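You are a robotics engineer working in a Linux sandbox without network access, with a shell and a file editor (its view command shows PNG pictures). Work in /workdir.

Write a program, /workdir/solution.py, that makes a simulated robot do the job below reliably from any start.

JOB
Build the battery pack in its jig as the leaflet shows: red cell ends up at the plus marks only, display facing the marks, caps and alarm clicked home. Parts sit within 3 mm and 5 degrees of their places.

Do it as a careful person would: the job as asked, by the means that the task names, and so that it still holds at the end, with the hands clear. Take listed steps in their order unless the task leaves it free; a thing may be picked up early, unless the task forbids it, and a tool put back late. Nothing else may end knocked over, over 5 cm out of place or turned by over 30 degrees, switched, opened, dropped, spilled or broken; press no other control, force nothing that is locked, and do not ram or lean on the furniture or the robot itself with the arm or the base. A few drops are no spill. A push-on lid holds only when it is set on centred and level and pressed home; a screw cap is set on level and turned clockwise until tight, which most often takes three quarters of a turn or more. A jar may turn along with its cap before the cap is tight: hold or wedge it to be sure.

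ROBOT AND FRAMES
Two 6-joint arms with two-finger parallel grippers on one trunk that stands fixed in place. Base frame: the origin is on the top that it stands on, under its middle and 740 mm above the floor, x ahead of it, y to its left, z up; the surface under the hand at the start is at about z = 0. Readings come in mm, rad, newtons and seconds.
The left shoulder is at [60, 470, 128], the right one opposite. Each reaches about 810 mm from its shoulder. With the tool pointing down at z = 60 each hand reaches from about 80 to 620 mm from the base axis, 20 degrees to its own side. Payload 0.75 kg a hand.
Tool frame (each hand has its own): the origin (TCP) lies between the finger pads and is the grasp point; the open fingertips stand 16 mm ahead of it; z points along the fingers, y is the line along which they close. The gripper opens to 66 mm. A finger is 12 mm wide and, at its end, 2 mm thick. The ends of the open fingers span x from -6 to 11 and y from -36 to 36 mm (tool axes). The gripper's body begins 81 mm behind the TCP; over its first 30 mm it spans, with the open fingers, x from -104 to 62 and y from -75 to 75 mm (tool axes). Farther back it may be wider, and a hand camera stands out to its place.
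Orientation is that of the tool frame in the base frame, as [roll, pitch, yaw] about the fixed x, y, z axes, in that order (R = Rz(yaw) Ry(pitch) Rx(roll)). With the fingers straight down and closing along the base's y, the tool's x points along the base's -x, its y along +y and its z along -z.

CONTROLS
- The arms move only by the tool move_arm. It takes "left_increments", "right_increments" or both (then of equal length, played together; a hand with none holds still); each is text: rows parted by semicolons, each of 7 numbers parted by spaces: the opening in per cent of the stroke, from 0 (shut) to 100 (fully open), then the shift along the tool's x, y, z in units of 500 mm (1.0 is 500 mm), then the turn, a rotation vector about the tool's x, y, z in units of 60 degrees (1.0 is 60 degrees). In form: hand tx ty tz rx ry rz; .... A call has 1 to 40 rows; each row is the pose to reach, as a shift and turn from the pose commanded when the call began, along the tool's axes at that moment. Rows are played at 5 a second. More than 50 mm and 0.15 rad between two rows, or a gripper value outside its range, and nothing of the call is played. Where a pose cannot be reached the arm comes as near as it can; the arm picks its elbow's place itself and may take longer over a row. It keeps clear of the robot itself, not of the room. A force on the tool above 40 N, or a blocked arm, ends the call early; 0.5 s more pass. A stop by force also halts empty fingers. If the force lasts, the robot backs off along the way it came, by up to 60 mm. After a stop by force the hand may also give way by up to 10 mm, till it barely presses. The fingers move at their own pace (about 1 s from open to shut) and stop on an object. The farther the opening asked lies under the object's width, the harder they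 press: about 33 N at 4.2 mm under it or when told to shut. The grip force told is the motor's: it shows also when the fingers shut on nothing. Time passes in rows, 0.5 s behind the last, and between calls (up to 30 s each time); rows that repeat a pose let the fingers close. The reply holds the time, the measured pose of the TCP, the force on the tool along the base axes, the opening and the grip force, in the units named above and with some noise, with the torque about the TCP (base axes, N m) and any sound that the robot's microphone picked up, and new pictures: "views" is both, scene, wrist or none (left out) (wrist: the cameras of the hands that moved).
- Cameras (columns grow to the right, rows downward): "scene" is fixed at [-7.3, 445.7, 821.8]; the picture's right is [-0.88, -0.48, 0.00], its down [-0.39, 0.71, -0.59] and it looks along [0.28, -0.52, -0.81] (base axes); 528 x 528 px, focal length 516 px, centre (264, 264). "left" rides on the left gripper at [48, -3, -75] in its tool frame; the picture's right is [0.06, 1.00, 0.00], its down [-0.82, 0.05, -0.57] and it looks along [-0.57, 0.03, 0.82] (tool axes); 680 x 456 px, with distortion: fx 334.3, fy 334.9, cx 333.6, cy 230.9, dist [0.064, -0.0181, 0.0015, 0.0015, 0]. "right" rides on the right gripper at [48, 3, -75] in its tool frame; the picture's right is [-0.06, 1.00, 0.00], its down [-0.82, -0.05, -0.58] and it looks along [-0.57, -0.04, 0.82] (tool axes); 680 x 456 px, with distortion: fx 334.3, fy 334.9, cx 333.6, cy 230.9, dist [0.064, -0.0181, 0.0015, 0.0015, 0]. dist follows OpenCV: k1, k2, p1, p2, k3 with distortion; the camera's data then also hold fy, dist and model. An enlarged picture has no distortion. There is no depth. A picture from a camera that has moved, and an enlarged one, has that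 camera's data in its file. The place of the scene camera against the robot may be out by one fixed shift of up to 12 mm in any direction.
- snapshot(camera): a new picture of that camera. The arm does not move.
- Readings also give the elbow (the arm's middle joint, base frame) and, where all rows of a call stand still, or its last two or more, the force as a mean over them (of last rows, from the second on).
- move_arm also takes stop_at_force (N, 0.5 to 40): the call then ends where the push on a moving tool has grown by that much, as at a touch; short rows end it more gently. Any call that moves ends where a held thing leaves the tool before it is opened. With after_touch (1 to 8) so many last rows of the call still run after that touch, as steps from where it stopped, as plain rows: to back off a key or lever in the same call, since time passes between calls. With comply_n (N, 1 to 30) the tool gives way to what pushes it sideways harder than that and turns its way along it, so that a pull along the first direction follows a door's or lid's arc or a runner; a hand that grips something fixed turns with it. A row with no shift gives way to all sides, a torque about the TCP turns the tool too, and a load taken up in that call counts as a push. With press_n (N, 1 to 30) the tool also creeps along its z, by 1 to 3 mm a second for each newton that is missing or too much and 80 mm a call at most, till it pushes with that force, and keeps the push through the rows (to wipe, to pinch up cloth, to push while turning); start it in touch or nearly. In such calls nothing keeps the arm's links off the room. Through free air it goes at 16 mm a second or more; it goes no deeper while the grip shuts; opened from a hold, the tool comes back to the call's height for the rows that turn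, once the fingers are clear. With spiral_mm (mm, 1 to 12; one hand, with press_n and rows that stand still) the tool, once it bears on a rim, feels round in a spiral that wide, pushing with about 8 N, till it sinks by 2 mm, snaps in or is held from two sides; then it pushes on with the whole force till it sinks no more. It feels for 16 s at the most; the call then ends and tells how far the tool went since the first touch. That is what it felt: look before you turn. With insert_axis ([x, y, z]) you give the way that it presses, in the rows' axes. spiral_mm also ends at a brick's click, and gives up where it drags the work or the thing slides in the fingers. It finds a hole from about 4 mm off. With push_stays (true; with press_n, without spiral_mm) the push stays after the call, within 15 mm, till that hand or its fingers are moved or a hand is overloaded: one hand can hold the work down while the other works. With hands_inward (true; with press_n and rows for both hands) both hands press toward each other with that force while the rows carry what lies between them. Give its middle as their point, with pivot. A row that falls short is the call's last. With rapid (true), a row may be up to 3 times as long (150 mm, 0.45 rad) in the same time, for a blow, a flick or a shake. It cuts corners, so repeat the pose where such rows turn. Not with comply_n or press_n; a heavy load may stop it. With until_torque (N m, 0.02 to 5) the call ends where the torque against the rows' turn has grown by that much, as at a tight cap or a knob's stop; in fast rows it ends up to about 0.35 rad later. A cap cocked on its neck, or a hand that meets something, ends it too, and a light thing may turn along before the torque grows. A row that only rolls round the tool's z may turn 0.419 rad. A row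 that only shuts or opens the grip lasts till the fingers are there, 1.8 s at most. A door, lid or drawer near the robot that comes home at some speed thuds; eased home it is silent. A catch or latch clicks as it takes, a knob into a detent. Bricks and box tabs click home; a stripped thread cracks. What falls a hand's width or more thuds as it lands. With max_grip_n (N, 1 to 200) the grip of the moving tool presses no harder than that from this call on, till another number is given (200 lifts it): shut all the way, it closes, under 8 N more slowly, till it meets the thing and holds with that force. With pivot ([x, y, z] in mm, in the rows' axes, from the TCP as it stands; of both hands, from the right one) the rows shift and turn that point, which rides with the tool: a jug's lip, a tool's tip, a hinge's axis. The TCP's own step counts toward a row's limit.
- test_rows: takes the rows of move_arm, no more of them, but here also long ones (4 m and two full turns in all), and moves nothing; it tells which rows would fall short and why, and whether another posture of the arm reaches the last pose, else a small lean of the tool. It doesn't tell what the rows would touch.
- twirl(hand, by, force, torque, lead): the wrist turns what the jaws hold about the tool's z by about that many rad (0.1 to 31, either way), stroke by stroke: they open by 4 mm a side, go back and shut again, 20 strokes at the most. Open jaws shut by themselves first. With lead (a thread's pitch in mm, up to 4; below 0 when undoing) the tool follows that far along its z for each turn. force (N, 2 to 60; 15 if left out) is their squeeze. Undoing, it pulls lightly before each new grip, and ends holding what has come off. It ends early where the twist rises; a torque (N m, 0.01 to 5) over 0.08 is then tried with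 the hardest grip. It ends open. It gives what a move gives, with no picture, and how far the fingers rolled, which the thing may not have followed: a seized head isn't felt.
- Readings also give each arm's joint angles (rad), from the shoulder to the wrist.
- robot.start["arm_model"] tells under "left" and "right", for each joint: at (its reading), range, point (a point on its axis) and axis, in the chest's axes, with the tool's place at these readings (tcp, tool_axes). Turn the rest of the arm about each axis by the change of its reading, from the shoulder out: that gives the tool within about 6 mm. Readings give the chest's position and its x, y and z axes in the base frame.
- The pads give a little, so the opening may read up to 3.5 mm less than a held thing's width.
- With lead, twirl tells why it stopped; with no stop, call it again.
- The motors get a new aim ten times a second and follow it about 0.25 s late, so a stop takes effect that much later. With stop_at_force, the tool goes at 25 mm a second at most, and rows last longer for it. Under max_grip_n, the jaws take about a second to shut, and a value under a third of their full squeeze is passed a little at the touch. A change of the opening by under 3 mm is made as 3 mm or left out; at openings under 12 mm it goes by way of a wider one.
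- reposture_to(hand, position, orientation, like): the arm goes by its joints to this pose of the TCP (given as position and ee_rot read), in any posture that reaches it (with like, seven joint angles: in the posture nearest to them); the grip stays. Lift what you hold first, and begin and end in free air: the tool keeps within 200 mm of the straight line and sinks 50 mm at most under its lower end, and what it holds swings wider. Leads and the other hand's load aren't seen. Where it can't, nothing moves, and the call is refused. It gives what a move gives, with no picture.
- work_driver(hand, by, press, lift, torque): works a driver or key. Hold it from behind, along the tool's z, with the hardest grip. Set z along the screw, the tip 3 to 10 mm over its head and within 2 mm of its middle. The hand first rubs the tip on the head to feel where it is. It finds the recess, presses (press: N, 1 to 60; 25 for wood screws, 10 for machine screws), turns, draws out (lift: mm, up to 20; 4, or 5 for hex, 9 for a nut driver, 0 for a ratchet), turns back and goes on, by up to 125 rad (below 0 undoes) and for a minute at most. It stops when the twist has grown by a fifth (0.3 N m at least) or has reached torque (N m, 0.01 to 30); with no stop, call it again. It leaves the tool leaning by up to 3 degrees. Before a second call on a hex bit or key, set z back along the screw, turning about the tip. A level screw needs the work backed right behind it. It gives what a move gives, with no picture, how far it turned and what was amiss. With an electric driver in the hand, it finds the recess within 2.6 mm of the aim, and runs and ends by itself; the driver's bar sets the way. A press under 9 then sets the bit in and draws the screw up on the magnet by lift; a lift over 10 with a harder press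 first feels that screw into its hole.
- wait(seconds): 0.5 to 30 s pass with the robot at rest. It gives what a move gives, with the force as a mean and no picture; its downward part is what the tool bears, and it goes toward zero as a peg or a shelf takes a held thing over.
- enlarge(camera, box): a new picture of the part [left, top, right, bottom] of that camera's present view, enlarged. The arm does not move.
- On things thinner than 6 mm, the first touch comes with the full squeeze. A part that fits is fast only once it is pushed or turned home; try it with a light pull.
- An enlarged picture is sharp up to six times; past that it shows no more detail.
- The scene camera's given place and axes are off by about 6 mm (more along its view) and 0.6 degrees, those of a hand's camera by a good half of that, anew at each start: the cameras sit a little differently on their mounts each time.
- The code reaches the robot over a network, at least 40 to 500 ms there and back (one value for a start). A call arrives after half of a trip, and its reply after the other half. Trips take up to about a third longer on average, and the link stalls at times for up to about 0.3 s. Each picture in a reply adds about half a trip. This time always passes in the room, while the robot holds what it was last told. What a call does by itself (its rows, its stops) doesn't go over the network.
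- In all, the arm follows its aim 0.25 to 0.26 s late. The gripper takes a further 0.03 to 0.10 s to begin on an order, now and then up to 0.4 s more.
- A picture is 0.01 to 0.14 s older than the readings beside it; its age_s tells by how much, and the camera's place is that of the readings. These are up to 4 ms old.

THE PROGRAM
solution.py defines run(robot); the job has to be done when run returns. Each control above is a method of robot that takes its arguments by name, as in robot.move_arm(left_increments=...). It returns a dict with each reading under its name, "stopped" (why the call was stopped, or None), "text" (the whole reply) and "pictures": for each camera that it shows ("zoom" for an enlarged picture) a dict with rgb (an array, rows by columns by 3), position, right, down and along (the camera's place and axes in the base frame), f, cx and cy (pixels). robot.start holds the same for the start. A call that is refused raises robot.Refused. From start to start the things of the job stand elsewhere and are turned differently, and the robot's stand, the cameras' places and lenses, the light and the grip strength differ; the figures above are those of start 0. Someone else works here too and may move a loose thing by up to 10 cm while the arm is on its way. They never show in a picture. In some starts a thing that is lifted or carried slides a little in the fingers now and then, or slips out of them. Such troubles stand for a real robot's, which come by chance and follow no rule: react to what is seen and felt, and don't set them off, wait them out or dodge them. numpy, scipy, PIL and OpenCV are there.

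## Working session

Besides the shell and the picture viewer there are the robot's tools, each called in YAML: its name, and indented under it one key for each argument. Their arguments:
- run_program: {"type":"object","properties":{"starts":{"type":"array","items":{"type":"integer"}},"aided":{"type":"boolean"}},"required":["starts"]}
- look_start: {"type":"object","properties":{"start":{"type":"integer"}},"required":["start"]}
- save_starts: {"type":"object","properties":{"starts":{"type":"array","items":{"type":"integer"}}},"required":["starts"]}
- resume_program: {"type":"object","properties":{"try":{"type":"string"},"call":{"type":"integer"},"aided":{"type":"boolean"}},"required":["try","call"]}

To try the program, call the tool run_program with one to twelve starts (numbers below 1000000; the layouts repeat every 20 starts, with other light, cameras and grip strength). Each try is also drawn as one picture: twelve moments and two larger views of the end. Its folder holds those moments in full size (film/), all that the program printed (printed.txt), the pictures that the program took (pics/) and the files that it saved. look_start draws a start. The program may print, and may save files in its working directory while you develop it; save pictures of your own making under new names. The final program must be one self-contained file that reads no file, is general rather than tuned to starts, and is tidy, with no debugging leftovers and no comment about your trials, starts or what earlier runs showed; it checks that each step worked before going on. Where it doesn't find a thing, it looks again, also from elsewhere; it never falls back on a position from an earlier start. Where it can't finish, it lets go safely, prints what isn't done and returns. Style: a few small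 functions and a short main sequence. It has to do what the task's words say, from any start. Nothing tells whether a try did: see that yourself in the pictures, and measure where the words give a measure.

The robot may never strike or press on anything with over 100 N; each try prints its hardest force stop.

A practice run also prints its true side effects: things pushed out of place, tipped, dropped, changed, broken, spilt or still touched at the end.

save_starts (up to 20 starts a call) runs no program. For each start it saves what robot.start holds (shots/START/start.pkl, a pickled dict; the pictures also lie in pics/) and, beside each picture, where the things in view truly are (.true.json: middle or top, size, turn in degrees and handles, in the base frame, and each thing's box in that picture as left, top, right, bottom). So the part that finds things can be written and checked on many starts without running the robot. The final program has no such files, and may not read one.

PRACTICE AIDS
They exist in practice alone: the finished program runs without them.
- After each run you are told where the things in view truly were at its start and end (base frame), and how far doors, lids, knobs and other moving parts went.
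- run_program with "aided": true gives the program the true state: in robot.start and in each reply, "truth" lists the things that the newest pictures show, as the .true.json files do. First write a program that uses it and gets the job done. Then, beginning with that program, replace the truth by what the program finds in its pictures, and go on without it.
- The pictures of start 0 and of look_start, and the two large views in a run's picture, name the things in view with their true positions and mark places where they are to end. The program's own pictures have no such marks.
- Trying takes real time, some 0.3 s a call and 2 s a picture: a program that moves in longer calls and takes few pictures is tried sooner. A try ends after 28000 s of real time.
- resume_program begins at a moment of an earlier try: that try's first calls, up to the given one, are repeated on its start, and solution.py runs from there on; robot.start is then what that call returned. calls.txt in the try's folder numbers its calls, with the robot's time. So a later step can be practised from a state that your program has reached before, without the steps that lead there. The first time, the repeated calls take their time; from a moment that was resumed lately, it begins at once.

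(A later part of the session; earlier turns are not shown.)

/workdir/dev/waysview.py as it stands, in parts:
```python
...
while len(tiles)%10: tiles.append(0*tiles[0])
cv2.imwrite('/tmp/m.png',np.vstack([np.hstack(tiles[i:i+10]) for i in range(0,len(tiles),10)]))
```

run_program:
  starts: [400,401,402,403,404,405,406,407,408,409]

```text
start 400: the program ran to its end; ended at 2004 s after 1189 calls; force stops 0; side effects: none; picture: runs/027_start400/film.png
truly, at the start (base frame, mm): battery cell middle [265.0, 207.0, 44.0], turned -90.0 degrees; battery cell middle [265.0, 117.0, 44.0], turned -65.0 degrees; battery cell middle [397.0, 176.0, 44.0], turned 27.0 degrees; battery cell middle [265.0, 162.0, 44.0], turned -15.0 degrees; battery cell middle [379.0, 113.0, 44.0], turned 44.0 degrees; battery cell middle [325.0, 207.0, 44.0], turned 35.0 degrees; cell spacer middle [165.0, 83.0, 8.0], turned 80.0 degrees; contact board middle [423.0, -137.0, 27.0], turned -90.0 degrees; lock cap middle [201.0, -141.0, 16.0], turned 89.0 degrees; lock cap middle [210.0, -204.0, 16.0], turned 16.0 degrees; socket cap middle [258.0, -297.0, 16.0], turned 159.0 degrees; voltage alarm middle [285.0, -215.0, 25.0], turned -90.0 degrees; cell case middle [282.0, -25.0, 52.0], turned -90.0 degrees; green project board middle [327.0, -25.0, 12.0], turned -90.0 degrees; battery pack leaflet middle [599.0, 1.0, 133.0], turned -98.0 degrees; blue club t-shirt middle [342.0, 426.0, 39.0], its own corners (two of the hem, then the upper outer ends) [[346.0, 507.0, 6.0], [365.0, 431.0, 5.0], [243.0, 410.0, 5.0], [415.0, 487.0, 7.0]], the middle of its top edge [289.0, 334.0, 6.0], 17% lying open
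truly, at the end (base frame, mm): battery cell middle [283.0, 38.0, 48.0], turned 167.0 degrees; battery cell middle [283.0, -37.0, 48.0], turned -42.0 degrees; battery cell middle [283.0, -12.0, 48.0], turned -150.0 degrees; battery cell middle [283.0, 13.0, 48.0], turned 44.0 degrees; battery cell middle [283.0, -62.0, 48.0], turned 75.0 degrees; battery cell middle [283.0, -87.0, 48.0], turned 82.0 degrees; cell spacer middle [283.0, -25.0, 75.0], turned 90.0 degrees; contact board middle [283.0, -24.0, 92.0], turned -90.0 degrees; lock cap middle [283.0, -108.0, 94.0], turned 141.0 degrees; lock cap middle [283.0, 59.0, 94.0], turned 132.0 degrees; socket cap middle [283.0, 16.0, 102.0], turned 90.0 degrees; voltage alarm middle [283.0, -56.0, 102.0], turned -90.0 degrees; blue club t-shirt middle [342.0, 426.0, 39.0], its own corners (two of the hem, then the upper outer ends) [[346.0, 507.0, 6.0], [365.0, 431.0, 5.0], [243.0, 410.0, 5.0], [415.0, 487.0, 7.0]], the middle of its top edge [289.0, 334.0, 6.0], 17% lying open; landing pad middle [308.0, -463.0, 24.0], its own corners [[316.0, -469.0, 1.0], [233.0, -375.0, 10.0], [296.0, -412.0, 90.0], [411.0, -577.0, 1.0]], 19% lying open; shirt tub middle [332.0, 435.0, 43.0], turned -180.0 degrees; cell case middle [283.0, -24.0, 52.0], turned -90.0 degrees
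The pack is built.

start 401: the program ran to its end; ended at 2412 s after 1288 calls; force stops 0; side effects: none; picture: runs/027_start401/film.png
truly, at the start (base frame, mm): battery cell middle [298.0, 274.0, 35.0], turned 23.0 degrees; battery cell middle [265.0, 117.0, 44.0], turned -65.0 degrees; battery cell middle [427.0, 174.0, 44.0], turned -16.0 degrees; battery cell middle [265.0, 162.0, 44.0], turned -15.0 degrees; battery cell middle [389.0, 146.0, 44.0], turned -94.0 degrees; battery cell middle [325.0, 207.0, 44.0], turned 35.0 degrees; cell spacer middle [307.0, -304.0, 15.0], turned 176.0 degrees; contact board middle [423.0, -137.0, 27.0], turned -90.0 degrees; lock cap middle [91.0, -157.0, 7.0], turned -120.0 degrees; lock cap middle [88.0, -92.0, 7.0], turned 106.0 degrees; socket cap middle [128.0, -249.0, 7.0], turned -11.0 degrees; voltage alarm middle [265.0, -183.0, 16.0], turned 60.0 degrees; cell case middle [282.0, -25.0, 52.0], turned -90.0 degrees; green project board middle [327.0, -25.0, 12.0], turned -90.0 degrees; battery pack leaflet middle [589.0, -48.0, 133.0], turned -94.0 degrees; blue club t-shirt middle [342.0, 426.0, 39.0], its own corners (two of the hem, then the upper outer ends) [[346.0, 507.0, 6.0], [365.0, 431.0, 5.0], [243.0, 410.0, 5.0], [415.0, 487.0, 7.0]], the middle of its top edge [289.0, 334.0, 6.0], 17% lying open
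truly, at the end (base frame, mm): battery cell middle [282.0, 37.0, 48.0], turned 34.0 degrees; battery cell middle [282.0, -38.0, 48.0], turned -42.0 degrees; battery cell middle [282.0, -62.0, 48.0], turned -112.0 degrees; battery cell middle [282.0, 13.0, 48.0], turned -107.0 degrees; battery cell middle [282.0, -12.0, 48.0], turned 97.0 degrees; battery cell middle [283.0, -87.0, 48.0], turned 102.0 degrees; cell spacer middle [282.0, -25.0, 75.0], turned 90.0 degrees; contact board middle [282.0, -25.0, 92.0], turned -90.0 degrees; lock cap middle [282.0, 58.0, 94.0], turned 54.0 degrees; lock cap middle [282.0, -109.0, 94.0], turned 52.0 degrees; socket cap middle [282.0, 15.0, 102.0], turned 90.0 degrees; voltage alarm middle [282.0, -57.0, 102.0], turned -90.0 degrees; blue club t-shirt middle [342.0, 426.0, 39.0], its own corners (two of the hem, then the upper outer ends) [[346.0, 507.0, 6.0], [365.0, 431.0, 5.0], [243.0, 410.0, 5.0], [415.0, 487.0, 7.0]], the middle of its top edge [289.0, 334.0, 6.0], 17% lying open; shirt tub middle [332.0, 435.0, 43.0], turned -180.0 degrees; landing pad middle [308.0, -463.0, 24.0], its own corners [[316.0, -469.0, 1.0], [233.0, -375.0, 10.0], [296.0, -412.0, 90.0], [411.0, -577.0, 1.0]], 19% lying open; cell case middle [282.0, -25.0, 52.0], turned -90.0 degrees
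Trying again: row 1 steps farther than a row can; nothing moved.
The pack is built.

start 402: the program ran to its end; ended at 1808 s after 1180 calls; force stops 0; side effects: none; picture: runs/027_start402/film.png
truly, at the start (base frame, mm): battery cell middle [208.0, 220.0, 44.0], turned 58.0 degrees; battery cell middle [265.0, 117.0, 44.0], turned -65.0 degrees; battery cell middle [386.0, 155.0, 44.0], turned 147.0 degrees; battery cell middle [265.0, 162.0, 44.0], turned -15.0 degrees; battery cell middle [376.0, 105.0, 44.0], turned -15.0 degrees; battery cell middle [325.0, 207.0, 44.0], turned 35.0 degrees; cell spacer middle [363.0, -137.0, 26.0], turned -90.0 degrees; contact board middle [177.0, -72.0, 12.0], turned 94.0 degrees; lock cap middle [280.0, -173.0, 16.0], turned 93.0 degrees; lock cap middle [182.0, -213.0, 8.0], turned -94.0 degrees; socket cap middle [102.0, -209.0, 7.0], turned -26.0 degrees; voltage alarm middle [314.0, -191.0, 16.0], turned 64.0 degrees; cell case middle [282.0, -25.0, 52.0], turned -90.0 degrees; green project board middle [327.0, -25.0, 12.0], turned -90.0 degrees; battery pack leaflet middle [588.0, -16.0, 133.0], turned -87.0 degrees; blue club t-shirt middle [342.0, 426.0, 39.0], its own corners (two of the hem, then the upper outer ends) [[347.0, 507.0, 6.0], [365.0, 431.0, 5.0], [244.0, 410.0, 5.0], [415.0, 487.0, 7.0]], the middle of its top edge [289.0, 334.0, 6.0], 17% lying open
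truly, at the end (base frame, mm): battery cell middle [283.0, -63.0, 48.0], turned -2.0 degrees; battery cell middle [283.0, -38.0, 48.0], turned -34.0 degrees; battery cell middle [282.0, -13.0, 48.0], turned 12.0 degrees; battery cell middle [283.0, 12.0, 48.0], turned -61.0 degrees; battery cell middle [283.0, 37.0, 48.0], turned 161.0 degrees; battery cell middle [282.0, -88.0, 48.0], turned 81.0 degrees; cell spacer middle [283.0, -26.0, 75.0], turned -90.0 degrees; contact board middle [282.0, -26.0, 92.0], turned -90.0 degrees; lock cap middle [283.0, -109.0, 94.0], turned 81.0 degrees; lock cap middle [282.0, 58.0, 94.0], turned 65.0 degrees; socket cap middle [282.0, 14.0, 102.0], turned 90.0 degrees; voltage alarm middle [283.0, -58.0, 102.0], turned -89.0 degrees; blue club t-shirt middle [342.0, 426.0, 39.0], its own corners (two of the hem, then the upper outer ends) [[347.0, 507.0, 6.0], [365.0, 431.0, 5.0], [244.0, 410.0, 5.0], [415.0, 487.0, 7.0]], the middle of its top edge [289.0, 334.0, 6.0], 17% lying open; shirt tub middle [332.0, 435.0, 43.0], turned 180.0 degrees; landing pad middle [307.0, -463.0, 24.0], its own corners [[316.0, -469.0, 1.0], [233.0, -375.0, 10.0], [296.0, -412.0, 90.0], [411.0, -577.0, 1.0]], 19% lying open; cell case middle [283.0, -26.0, 52.0], turned -90.0 degrees
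The pack is built.

start 403: the program ran to its end; ended at 1941 s after 1155 calls; force stops 0; side effects: none; picture: runs/027_start403/film.png
truly, at the start (base frame, mm): battery cell middle [252.0, 245.0, 44.0], turned -25.0 degrees; battery cell middle [265.0, 117.0, 44.0], turned -65.0 degrees; battery cell middle [325.0, 162.0, 44.0], turned -40.0 degrees; battery cell middle [265.0, 162.0, 44.0], turned -15.0 degrees; battery cell middle [371.0, 71.0, 44.0], turned -175.0 degrees; battery cell middle [325.0, 207.0, 44.0], turned 35.0 degrees; cell spacer middle [347.0, -228.0, 21.0], turned 102.0 degrees; contact board middle [380.0, -43.0, 24.0], turned 50.0 degrees; lock cap middle [204.0, -172.0, 16.0], turned 28.0 degrees; lock cap middle [81.0, -166.0, 7.0], turned -24.0 degrees; socket cap middle [222.0, -233.0, 16.0], turned -122.0 degrees; voltage alarm middle [310.0, -197.0, 16.0], turned -78.0 degrees; cell case middle [282.0, -25.0, 52.0], turned -90.0 degrees; green project board middle [327.0, -25.0, 12.0], turned -90.0 degrees; battery pack leaflet middle [593.0, -37.0, 133.0], turned -84.0 degrees; blue club t-shirt middle [342.0, 426.0, 39.0], its own corners (two of the hem, then the upper outer ends) [[346.0, 507.0, 6.0], [365.0, 431.0, 5.0], [243.0, 410.0, 5.0], [415.0, 487.0, 7.0]], the middle of its top edge [289.0, 334.0, 6.0], 17% lying open
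truly, at the end (base frame, mm): battery cell middle [283.0, -13.0, 48.0], turned 63.0 degrees; battery cell middle [283.0, -37.0, 48.0], turned -40.0 degrees; battery cell middle [283.0, -62.0, 48.0], turned -140.0 degrees; battery cell middle [283.0, 13.0, 48.0], turned 36.0 degrees; battery cell middle [283.0, 37.0, 48.0], turned -79.0 degrees; battery cell middle [283.0, -87.0, 48.0], turned 79.0 degrees; cell spacer middle [283.0, -25.0, 75.0], turned -90.0 degrees; contact board middle [283.0, -24.0, 92.0], turned -90.0 degrees; lock cap middle [283.0, -108.0, 94.0], turned 34.0 degrees; lock cap middle [283.0, 59.0, 94.0], turned -140.0 degrees; socket cap middle [283.0, 16.0, 102.0], turned 89.0 degrees; voltage alarm middle [283.0, -56.0, 102.0], turned -90.0 degrees; blue club t-shirt middle [342.0, 426.0, 39.0], its own corners (two of the hem, then the upper outer ends) [[346.0, 507.0, 6.0], [365.0, 431.0, 5.0], [243.0, 410.0, 5.0], [415.0, 487.0, 7.0]], the middle of its top edge [289.0, 334.0, 6.0], 17% lying open; shirt tub middle [332.0, 435.0, 43.0], turned -180.0 degrees; landing pad middle [308.0, -463.0, 24.0], its own corners [[316.0, -469.0, 1.0], [233.0, -375.0, 10.0], [296.0, -412.0, 90.0], [411.0, -577.0, 1.0]], 19% lying open; cell case middle [283.0, -25.0, 52.0], turned -90.0 degrees
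The pack is built.

start 404: the program ran to its end; ended at 1843 s after 1369 calls; force stops 0; side effects: none; picture: runs/027_start404/film.png
truly, at the start (base frame, mm): battery cell middle [302.0, 286.0, 10.0], turned 0.0 degrees; battery cell middle [265.0, 117.0, 44.0], turned -65.0 degrees; battery cell middle [427.0, 152.0, 44.0], turned -140.0 degrees; battery cell middle [265.0, 162.0, 44.0], turned -15.0 degrees; battery cell middle [405.0, 67.0, 44.0], turned -178.0 degrees; battery cell middle [325.0, 207.0, 44.0], turned 35.0 degrees; cell spacer middle [136.0, -144.0, 8.0], turned -122.0 degrees; contact board middle [392.0, -61.0, 25.0], turned -63.0 degrees; lock cap middle [244.0, -82.0, 16.0], turned -3.0 degrees; lock cap middle [252.0, -151.0, 16.0], turned 99.0 degrees; socket cap middle [137.0, -298.0, 7.0], turned 70.0 degrees; voltage alarm middle [285.0, -215.0, 25.0], turned -90.0 degrees; cell case middle [282.0, -25.0, 52.0], turned -90.0 degrees; green project board middle [327.0, -25.0, 12.0], turned -90.0 degrees; blue club t-shirt middle [342.0, 428.0, 39.0], its own corners (two of the hem, then the upper outer ends) [[347.0, 509.0, 6.0], [364.0, 433.0, 5.0], [243.0, 412.0, 5.0], [415.0, 489.0, 7.0]], the middle of its top edge [289.0, 336.0, 6.0], 17% lying open; shirt tub middle [332.0, 438.0, 43.0], turned 180.0 degrees
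truly, at the end (base frame, mm): battery cell middle [283.0, 38.0, 48.0], turned 56.0 degrees; battery cell middle [283.0, 13.0, 48.0], turned 139.0 degrees; battery cell middle [283.0, -62.0, 48.0], turned -85.0 degrees; battery cell middle [283.0, -37.0, 48.0], turned 4.0 degrees; battery cell middle [283.0, -12.0, 48.0], turned 147.0 degrees; battery cell middle [283.0, -87.0, 48.0], turned 83.0 degrees; cell spacer middle [283.0, -24.0, 75.0], turned -90.0 degrees; contact board middle [283.0, -24.0, 92.0], turned -90.0 degrees; lock cap middle [283.0, -108.0, 94.0], turned 99.0 degrees; lock cap middle [283.0, 59.0, 94.0], turned 101.0 degrees; socket cap middle [283.0, 16.0, 102.0], turned 90.0 degrees; voltage alarm middle [283.0, -56.0, 102.0], turned -90.0 degrees; blue club t-shirt middle [342.0, 428.0, 39.0], its own corners (two of the hem, then the upper outer ends) [[347.0, 509.0, 6.0], [364.0, 433.0, 5.0], [243.0, 412.0, 5.0], [415.0, 489.0, 7.0]], the middle of its top edge [289.0, 336.0, 6.0], 17% lying open; shirt tub middle [332.0, 438.0, 43.0], turned 180.0 degrees; landing pad middle [308.0, -463.0, 24.0], its own corners [[316.0, -469.0, 1.0], [233.0, -375.0, 10.0], [296.0, -412.0, 90.0], [411.0, -577.0, 1.0]], 19% lying open; cell case middle [283.0, -24.0, 52.0], turned -90.0 degrees
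The pack is built.

start 405: the program ran to its end; ended at 1866 s after 1264 calls; force stops 0; side effects: none; picture: runs/027_start405/film.png
truly, at the start (base frame, mm): battery cell middle [212.0, 244.0, 44.0], turned -1.0 degrees; battery cell middle [265.0, 167.0, 44.0], turned -65.0 degrees; battery cell middle [366.0, 187.0, 44.0], turned -95.0 degrees; battery cell middle [265.0, 212.0, 44.0], turned -15.0 degrees; battery cell middle [321.0, 100.0, 44.0], turned -179.0 degrees; battery cell middle [325.0, 257.0, 44.0], turned 35.0 degrees; cell spacer middle [364.0, -230.0, 17.0], turned -171.0 degrees; contact board middle [423.0, -87.0, 27.0], turned -90.0 degrees; lock cap middle [228.0, -22.0, 16.0], turned 31.0 degrees; lock cap middle [108.0, -66.0, 7.0], turned -47.0 degrees; socket cap middle [97.0, -155.0, 7.0], turned 53.0 degrees; voltage alarm middle [256.0, -93.0, 16.0], turned -15.0 degrees; cell case middle [282.0, 25.0, 52.0], turned -90.0 degrees; green project board middle [327.0, 25.0, 12.0], turned -90.0 degrees; battery pack leaflet middle [580.0, 27.0, 133.0], turned -92.0 degrees; blue club t-shirt middle [342.0, 476.0, 39.0], its own corners (two of the hem, then the upper outer ends) [[347.0, 557.0, 6.0], [365.0, 481.0, 5.0], [244.0, 460.0, 5.0], [415.0, 537.0, 7.0]], the middle of its top edge [289.0, 384.0, 6.0], 17% lying open
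truly, at the end (base frame, mm): battery cell middle [283.0, 88.0, 48.0], turned -23.0 degrees; battery cell middle [283.0, 38.0, 48.0], turned 128.0 degrees; battery cell middle [283.0, -12.0, 48.0], turned -92.0 degrees; battery cell middle [283.0, 13.0, 48.0], turned -27.0 degrees; cell spacer middle [283.0, 26.0, 75.0], turned 90.0 degrees; contact board middle [283.0, 26.0, 92.0], turned -90.0 degrees; lock cap middle [283.0, 109.0, 94.0], turned -59.0 degrees; lock cap middle [283.0, -58.0, 94.0], turned -83.0 degrees; socket cap middle [283.0, 66.0, 102.0], turned 90.0 degrees; voltage alarm middle [283.0, -6.0, 102.0], turned -90.0 degrees; landing pad middle [307.0, -413.0, 24.0], its own corners [[316.0, -419.0, 1.0], [233.0, -325.0, 10.0], [296.0, -362.0, 90.0], [411.0, -527.0, 1.0]], 19% lying open; blue club t-shirt middle [342.0, 476.0, 39.0], its own corners (two of the hem, then the upper outer ends) [[347.0, 557.0, 6.0], [365.0, 481.0, 5.0], [244.0, 460.0, 5.0], [415.0, 537.0, 7.0]], the middle of its top edge [289.0, 384.0, 6.0], 17% lying open; shirt tub middle [332.0, 485.0, 43.0], turned 180.0 degrees; cell case middle [283.0, 25.0, 52.0], turned -90.0 degrees; green project board middle [327.0, 25.0, 12.0], turned -90.0 degrees
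The pack is built.

start 406: the program ran to its end; ended at 2070 s after 1491 calls; force stops 0; side effects: none; picture: runs/027_start406/film.png
truly, at the start (base frame, mm): battery cell middle [297.0, 285.0, 10.0], turned 0.0 degrees; battery cell middle [265.0, 117.0, 44.0], turned -65.0 degrees; battery cell middle [387.0, 183.0, 44.0], turned -116.0 degrees; battery cell middle [265.0, 162.0, 44.0], turned -15.0 degrees; battery cell middle [382.0, 44.0, 44.0], turned 106.0 degrees; battery cell middle [325.0, 207.0, 44.0], turned 35.0 degrees; cell spacer middle [183.0, 36.0, 15.0], turned -67.0 degrees; contact board middle [423.0, -137.0, 27.0], turned -90.0 degrees; lock cap middle [142.0, -131.0, 7.0], turned 78.0 degrees; lock cap middle [81.0, -146.0, 7.0], turned -22.0 degrees; voltage alarm middle [276.0, -148.0, 16.0], turned -92.0 degrees; cell case middle [282.0, -25.0, 52.0], turned -90.0 degrees; green project board middle [327.0, -25.0, 12.0], turned -90.0 degrees; battery pack leaflet middle [579.0, -22.0, 133.0], turned -89.0 degrees; blue club t-shirt middle [342.0, 428.0, 39.0], its own corners (two of the hem, then the upper outer ends) [[347.0, 509.0, 6.0], [365.0, 432.0, 5.0], [244.0, 412.0, 5.0], [415.0, 488.0, 7.0]], the middle of its top edge [289.0, 336.0, 6.0], 17% lying open; shirt tub middle [332.0, 437.0, 43.0], turned 180.0 degrees
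truly, at the end (base frame, mm): battery cell middle [282.0, 37.0, 48.0], turned 12.0 degrees; battery cell middle [282.0, -37.0, 48.0], turned -49.0 degrees; battery cell middle [282.0, -62.0, 48.0], turned -46.0 degrees; battery cell middle [282.0, 13.0, 48.0], turned -114.0 degrees; battery cell middle [282.0, -12.0, 48.0], turned 67.0 degrees; battery cell middle [282.0, -87.0, 48.0], turned 104.0 degrees; cell spacer middle [282.0, -25.0, 75.0], turned 90.0 degrees; contact board middle [282.0, -25.0, 92.0], turned -90.0 degrees; lock cap middle [282.0, 59.0, 94.0], turned -161.0 degrees; lock cap middle [282.0, -108.0, 94.0], turned 112.0 degrees; socket cap middle [282.0, 15.0, 103.0], turned 90.0 degrees; voltage alarm middle [282.0, -57.0, 102.0], turned -90.0 degrees; blue club t-shirt middle [342.0, 428.0, 39.0], its own corners (two of the hem, then the upper outer ends) [[347.0, 509.0, 6.0], [365.0, 432.0, 5.0], [244.0, 412.0, 5.0], [415.0, 488.0, 7.0]], the middle of its top edge [289.0, 336.0, 6.0], 17% lying open; shirt tub middle [332.0, 437.0, 43.0], turned 180.0 degrees; landing pad middle [307.0, -463.0, 24.0], its own corners [[316.0, -469.0, 1.0], [233.0, -375.0, 10.0], [296.0, -412.0, 90.0], [411.0, -577.0, 1.0]], 19% lying open; cell case middle [282.0, -25.0, 52.0], turned -90.0 degrees
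The pack is built.

start 407: the program ran to its end; ended at 1911 s after 1149 calls; force stops 0; side effects: none; picture: runs/027_start407/film.png
truly, at the start (base frame, mm): battery cell middle [80.0, 246.0, 35.0], turned -116.0 degrees; battery cell middle [265.0, 117.0, 44.0], turned -65.0 degrees; battery cell middle [325.0, 162.0, 44.0], turned -40.0 degrees; battery cell middle [265.0, 162.0, 44.0], turned -15.0 degrees; battery cell middle [312.0, 91.0, 44.0], turned 16.0 degrees; battery cell middle [325.0, 207.0, 44.0], turned 35.0 degrees; cell spacer middle [384.0, 110.0, 17.0], turned -97.0 degrees; contact board middle [423.0, -137.0, 27.0], turned -90.0 degrees; lock cap middle [42.0, -67.0, 7.0], turned 71.0 degrees; lock cap middle [65.0, -196.0, 7.0], turned -137.0 degrees; socket cap middle [257.0, -246.0, 16.0], turned -70.0 degrees; voltage alarm middle [274.0, -181.0, 16.0], turned 26.0 degrees; blue club t-shirt middle [342.0, 426.0, 39.0], its own corners (two of the hem, then the upper outer ends) [[347.0, 507.0, 6.0], [365.0, 431.0, 5.0], [244.0, 410.0, 5.0], [415.0, 487.0, 7.0]], the middle of its top edge [289.0, 334.0, 6.0], 17% lying open; cell case middle [282.0, -25.0, 52.0], turned -90.0 degrees; shirt tub middle [332.0, 435.0, 43.0], turned 180.0 degrees; green project board middle [327.0, -25.0, 12.0], turned -90.0 degrees
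truly, at the end (base frame, mm): battery cell middle [283.0, 37.0, 48.0], turned -146.0 degrees; battery cell middle [283.0, -38.0, 48.0], turned 57.0 degrees; battery cell middle [283.0, -13.0, 48.0], turned -31.0 degrees; battery cell middle [283.0, -88.0, 48.0], turned -13.0 degrees; battery cell middle [283.0, -63.0, 48.0], turned 72.0 degrees; battery cell middle [282.0, 12.0, 48.0], turned 107.0 degrees; cell spacer middle [283.0, -26.0, 75.0], turned 90.0 degrees; contact board middle [282.0, -26.0, 92.0], turned -90.0 degrees; lock cap middle [282.0, 58.0, 94.0], turned 28.0 degrees; lock cap middle [282.0, -109.0, 94.0], turned -39.0 degrees; socket cap middle [282.0, 14.0, 102.0], turned 90.0 degrees; voltage alarm middle [282.0, -58.0, 102.0], turned -89.0 degrees; blue club t-shirt middle [342.0, 426.0, 39.0], its own corners (two of the hem, then the upper outer ends) [[347.0, 507.0, 6.0], [365.0, 431.0, 5.0], [244.0, 410.0, 5.0], [415.0, 487.0, 7.0]], the middle of its top edge [289.0, 334.0, 6.0], 17% lying open; shirt tub middle [332.0, 435.0, 43.0], turned 180.0 degrees; landing pad middle [307.0, -463.0, 24.0], its own corners [[316.0, -469.0, 1.0], [233.0, -375.0, 10.0], [296.0, -412.0, 90.0], [411.0, -577.0, 1.0]], 19% lying open; cell case middle [282.0, -26.0, 52.0], turned -90.0 degrees
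The pack is built.

start 408: the program ran to its end; ended at 2776 s after 1637 calls; force stops 0; side effects: none; picture: runs/027_start408/film.png
truly, at the start (base frame, mm): battery cell middle [143.0, 247.0, 10.0], turned -96.0 degrees; battery cell middle [265.0, 117.0, 44.0], turned -65.0 degrees; battery cell middle [325.0, 162.0, 44.0], turned -40.0 degrees; battery cell middle [265.0, 162.0, 44.0], turned -15.0 degrees; battery cell middle [358.0, 107.0, 44.0], turned 87.0 degrees; battery cell middle [325.0, 207.0, 44.0], turned 35.0 degrees; cell spacer middle [164.0, 58.0, 8.0], turned 102.0 degrees; contact board middle [423.0, -137.0, 27.0], turned -90.0 degrees; lock cap middle [140.0, -122.0, 7.0], turned -120.0 degrees; lock cap middle [217.0, -128.0, 16.0], turned -25.0 degrees; socket cap middle [175.0, -234.0, 7.0], turned -96.0 degrees; voltage alarm middle [267.0, -192.0, 16.0], turned 44.0 degrees; cell case middle [282.0, -25.0, 52.0], turned -90.0 degrees; green project board middle [327.0, -25.0, 12.0], turned -90.0 degrees; battery pack leaflet middle [593.0, -22.0, 133.0], turned -93.0 degrees; blue club t-shirt middle [342.0, 426.0, 39.0], its own corners (two of the hem, then the upper outer ends) [[347.0, 507.0, 6.0], [365.0, 431.0, 5.0], [244.0, 410.0, 5.0], [415.0, 487.0, 7.0]], the middle of its top edge [289.0, 334.0, 6.0], 17% lying open
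truly, at the end (base frame, mm): battery cell middle [282.0, 37.0, 48.0], turned -80.0 degrees; battery cell middle [282.0, -88.0, 48.0], turned 177.0 degrees; battery cell middle [282.0, -63.0, 48.0], turned -26.0 degrees; cell spacer middle [282.0, -26.0, 75.0], turned 90.0 degrees; contact board middle [281.0, -26.0, 92.0], turned -90.0 degrees; lock cap middle [282.0, 58.0, 94.0], turned -19.0 degrees; lock cap middle [282.0, -109.0, 94.0], turned 65.0 degrees; socket cap middle [281.0, 14.0, 102.0], turned 90.0 degrees; voltage alarm middle [281.0, -58.0, 102.0], turned -90.0 degrees; blue club t-shirt middle [342.0, 426.0, 39.0], its own corners (two of the hem, then the upper outer ends) [[347.0, 507.0, 6.0], [365.0, 431.0, 5.0], [244.0, 410.0, 5.0], [415.0, 487.0, 7.0]], the middle of its top edge [289.0, 334.0, 6.0], 17% lying open; shirt tub middle [332.0, 435.0, 43.0], turned 180.0 degrees; landing pad middle [307.0, -463.0, 24.0], its own corners [[316.0, -469.0, 1.0], [233.0, -375.0, 10.0], [296.0, -412.0, 90.0], [411.0, -577.0, 1.0]], 19% lying open; cell case middle [282.0, -26.0, 52.0], turned -90.0 degrees; green project board middle [327.0, -25.0, 12.0], turned -90.0 degrees
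Trying again: the cell is not where it was.
Trying again: the fingers cannot get at the cell.
Trying again: no cell is to be seen.
Trying again: no cell is to be seen.
Trying again: no cell is to be seen.
The pack is built.

start 409: the program ran to its end; ended at 2058 s after 1373 calls; force stops 0; side effects: none; picture: runs/027_start409/film.png
truly, at the start (base frame, mm): battery cell middle [134.0, 56.0, 35.0], turned 102.0 degrees; battery cell middle [265.0, 117.0, 44.0], turned -65.0 degrees; battery cell middle [325.0, 162.0, 44.0], turned -40.0 degrees; battery cell middle [265.0, 162.0, 44.0], turned -15.0 degrees; battery cell middle [360.0, 105.0, 44.0], turned 121.0 degrees; battery cell middle [325.0, 207.0, 44.0], turned 35.0 degrees; cell spacer middle [132.0, -145.0, 8.0], turned 57.0 degrees; contact board middle [385.0, -23.0, 23.0], turned -80.0 degrees; lock cap middle [252.0, -182.0, 16.0], turned -73.0 degrees; lock cap middle [257.0, -229.0, 16.0], turned -147.0 degrees; voltage alarm middle [316.0, -247.0, 16.0], turned -73.0 degrees; cell case middle [282.0, -25.0, 52.0], turned -90.0 degrees; green project board middle [327.0, -25.0, 12.0], turned -90.0 degrees; battery pack leaflet middle [571.0, -29.0, 133.0], turned -91.0 degrees; landing pad middle [308.0, -463.0, 24.0], its own corners [[316.0, -469.0, 1.0], [233.0, -375.0, 10.0], [296.0, -412.0, 90.0], [411.0, -577.0, 1.0]], 19% lying open; blue club t-shirt middle [342.0, 426.0, 39.0], its own corners (two of the hem, then the upper outer ends) [[346.0, 507.0, 6.0], [365.0, 431.0, 5.0], [243.0, 410.0, 5.0], [415.0, 487.0, 7.0]], the middle of its top edge [289.0, 334.0, 6.0], 17% lying open
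truly, at the end (base frame, mm): battery cell middle [283.0, -62.0, 48.0], turned -110.0 degrees; battery cell middle [283.0, -86.0, 48.0], turned 99.0 degrees; battery cell middle [283.0, -12.0, 48.0], turned -14.0 degrees; battery cell middle [283.0, -37.0, 48.0], turned 48.0 degrees; battery cell middle [283.0, 38.0, 48.0], turned 147.0 degrees; battery cell middle [283.0, 13.0, 48.0], turned 36.0 degrees; cell spacer middle [283.0, -25.0, 75.0], turned 90.0 degrees; contact board middle [283.0, -25.0, 92.0], turned -90.0 degrees; lock cap middle [283.0, -108.0, 94.0], turned -72.0 degrees; lock cap middle [283.0, 59.0, 94.0], turned -63.0 degrees; socket cap middle [283.0, 15.0, 102.0], turned 90.0 degrees; voltage alarm middle [283.0, -57.0, 102.0], turned -90.0 degrees; blue club t-shirt middle [342.0, 426.0, 39.0], its own corners (two of the hem, then the upper outer ends) [[346.0, 507.0, 6.0], [365.0, 431.0, 5.0], [243.0, 410.0, 5.0], [415.0, 487.0, 7.0]], the middle of its top edge [289.0, 334.0, 6.0], 17% lying open; shirt tub middle [332.0, 435.0, 43.0], turned -180.0 degrees; landing pad middle [308.0, -463.0, 24.0], its own corners [[316.0, -469.0, 1.0], [233.0, -375.0, 10.0], [296.0, -412.0, 90.0], [411.0, -577.0, 1.0]], 19% lying open; cell case middle [283.0, -24.0, 52.0], turned -90.0 degrees
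The pack is built.
```

```bash
cd /workdir && ls runs/027_start401 runs/027_start408; grep -n -i -B6 -A3 "refus\|farther" runs/027_start401/calls.txt | cut -c1-420; head -5 runs/027_start401/calls.txt | cut -c1-300; ls runs/027_start408/pics/*.png | xargs -n1 basename | sort -n | tr '\n' ' '
```

```text
runs/027_start401:
calls.txt
film
film.png
pics
printed.txt
solution.py

runs/027_start408:
calls.txt
film
film.png
pics
printed.txt
solution.py
1 4.2 s move_arm
2 6.3 s move_arm
3 7.6 s move_arm
4 11.7 s move_arm
5 12.9 s move_arm
000_left.png 000_right.png 000_scene.png 005_left.png 008_left.png 014_left.png 016_left.png 019_left.png 022_left.png 025_left.png 032_left.png 040_right.png 043_right.png 049_right.png 053_right.png 057_right.png 059_right.png 062_right.png 068_right.png 077_left.png 083_zoom.png 114_left.png 115_zoom.png 169_zoom.png 177_left.png 178_zoom.png 206_left.png 207_zoom.png 259_zoom.png 261_left.png 262_zoom.png 292_left.png 293_zoom.png 344_zoom.png 347_left.png 348_zoom.png 376_left.png 377_zoom.png 431_zoom.png 437_left.png 438_zoom.png 466_left.png 467_zoom.png 517_zoom.png 520_left.png 526_left.png 530_left.png 543_zoom.png 556_scene.png 558_left.png 561_left.png 564_left.png 566_left.png 568_left.png 570_left.png 572_left.png 578_left.png 584_right.png 587_right.png 591_right.png 594_right.png 596_right.png 598_right.png 600_right.png 602_right.png 608_left.png 610_left.png 613_left.png 630_zoom.png 643_left.png 660_zoom.png 677_scene.png 679_left.png 682_left.png 684_left.png 687_left.png 689_left.png 691_left.png 693_left.png 695_left.png 700_right.png 702_right.png 705_right.png 708_right.png 711_right.png 714_right.png 716_right.png 721_right.png 727_scene.png 729_left.png 732_left.png 735_left.png 737_left.png 739_left.png 741_left.png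 743_left.png 748_left.png 755_right.png 758_right.png 761_right.png 764_right.png 766_right.png 768_right.png 770_right.png 775_right.png 780_scene.png 782_left.png 784_left.png 787_left.png 789_left.png 791_left.png 793_left.png 796_left.png 801_left.png 808_right.png 811_right.png 815_right.png 817_right.png 819_right.png 821_right.png 824_right.png 826_right.png 830_scene.png 832_left.png 834_left.png 837_left.png 840_left.png 842_left.png 844_left.png 846_left.png 848_left.png 852_right.png 854_right.png 857_right.png 860_right.png 863_right.png 865_right.png 868_right.png 873_right.png 880_left.png 882_left.png 886_left.png 901_zoom.png 913_left.png 928_zoom.png 957_left.png 958_zoom.png 993_left.png 995_left.png 997_left.png 998_zoom.png 1027_left.png 1028_zoom.png 1083_zoom.png 1092_right.png 1105_zoom.png 1132_right.png 1133_zoom.png 1152_zoom.png 1177_zoom.png 1179_right.png 1189_zoom.png 1217_right.png 1218_zoom.png 1259_zoom.png 1261_right.png 1263_right.png 1264_zoom.png 1267_right.png 1268_zoom.png 1271_right.png 1284_zoom.png 1310_right.png 1311_zoom.png 1345_right.png 1348_right.png 1349_zoom.png 1352_right.png 1353_zoom.png 1355_right.png 1369_zoom.png 1395_right.png 1396_zoom.png 1428_right.png 1431_right.png 1432_zoom.png 1436_right.png 1438_zoom.png 1441_right.png 1454_zoom.png 1480_right.png 1481_zoom.png 1529_right.png 1532_right.png 1533_zoom.png 1536_right.png 1537_zoom.png 1539_right.png 1550_zoom.png 1575_right.png 1576_zoom.png 1620_right.png 1622_right.png 1623_zoom.png 1625_right.png 1626_zoom.png 1631_right.png 1644_zoom.png 1672_right.png 1673_zoom.png 
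```

View /workdir/runs/027_start408/film.png

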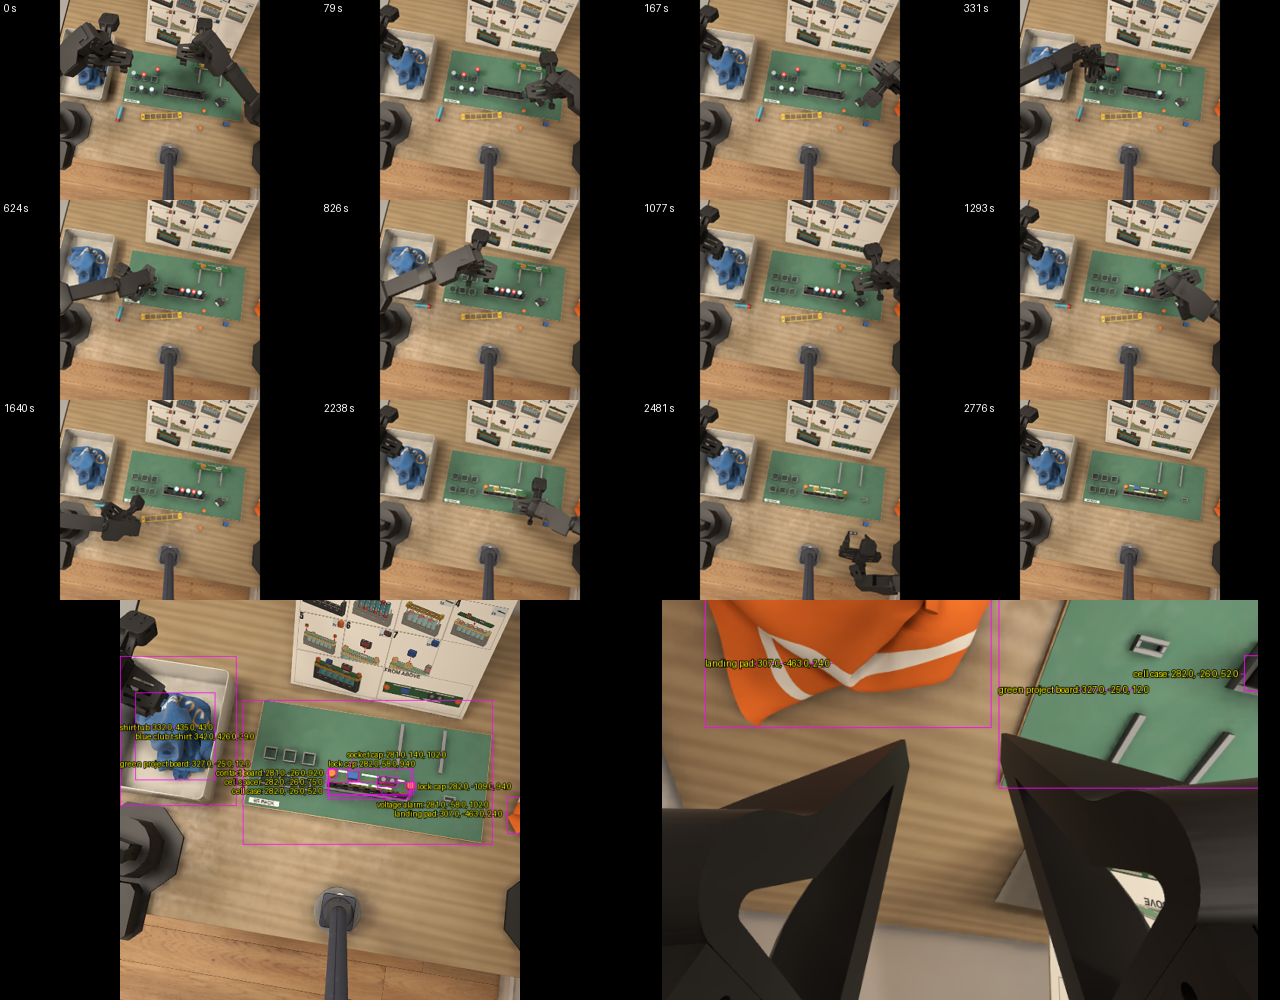

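```bash
cd /workdir && cat > dev/pm.py <<'E'
"""python dev/pm.py cols width run n... -> /tmp/m.png from the run's pics."""
import sys, glob, cv2, numpy as np
cols, w, run = int(sys.argv[1]), int(sys.argv[2]), sys.argv[3]
ims = []
for n in sys.argv[4:]:
    f = glob.glob('/workdir/runs/%s/pics/%03d_*.png' % (run, int(n)))[0]
    im = cv2.resize(cv2.imread(f), (w, w * 456 // 680), interpolation=cv2.INTER_AREA)
    cv2.putText(im, n, (4, 20), 0, 0.7, (255, 255, 255), 2); ims.append(im)
ims += [0 * ims[0]] * (-len(ims) % cols)
cv2.imwrite('/tmp/m.png', np.vstack([np.hstack(ims[i:i + cols]) for i in range(0, len(ims), cols)]))
E
python dev/pm.py 4 440 027_start408 543 610 613 630 643 660 677 679 682 684 687 689 691 693 695 901 913 928 957 958; sed -n 570,580p runs/027_start401/calls.txt; grep -v "move_arm\|enlarge" runs/027_start401/calls.txt
```

```text
570 1019.1 s move_arm
571 1020.7 s move_arm
572 1022.2 s move_arm
573 1023.6 s move_arm
574 1025.0 s move_arm
575 1026.4 s move_arm
576 1027.8 s move_arm
577 1029.0 s move_arm
578 1029.5 s enlarge
579 1031.6 s move_arm
580 1033.1 s move_arm
1053 1888.8 s snapshot
```

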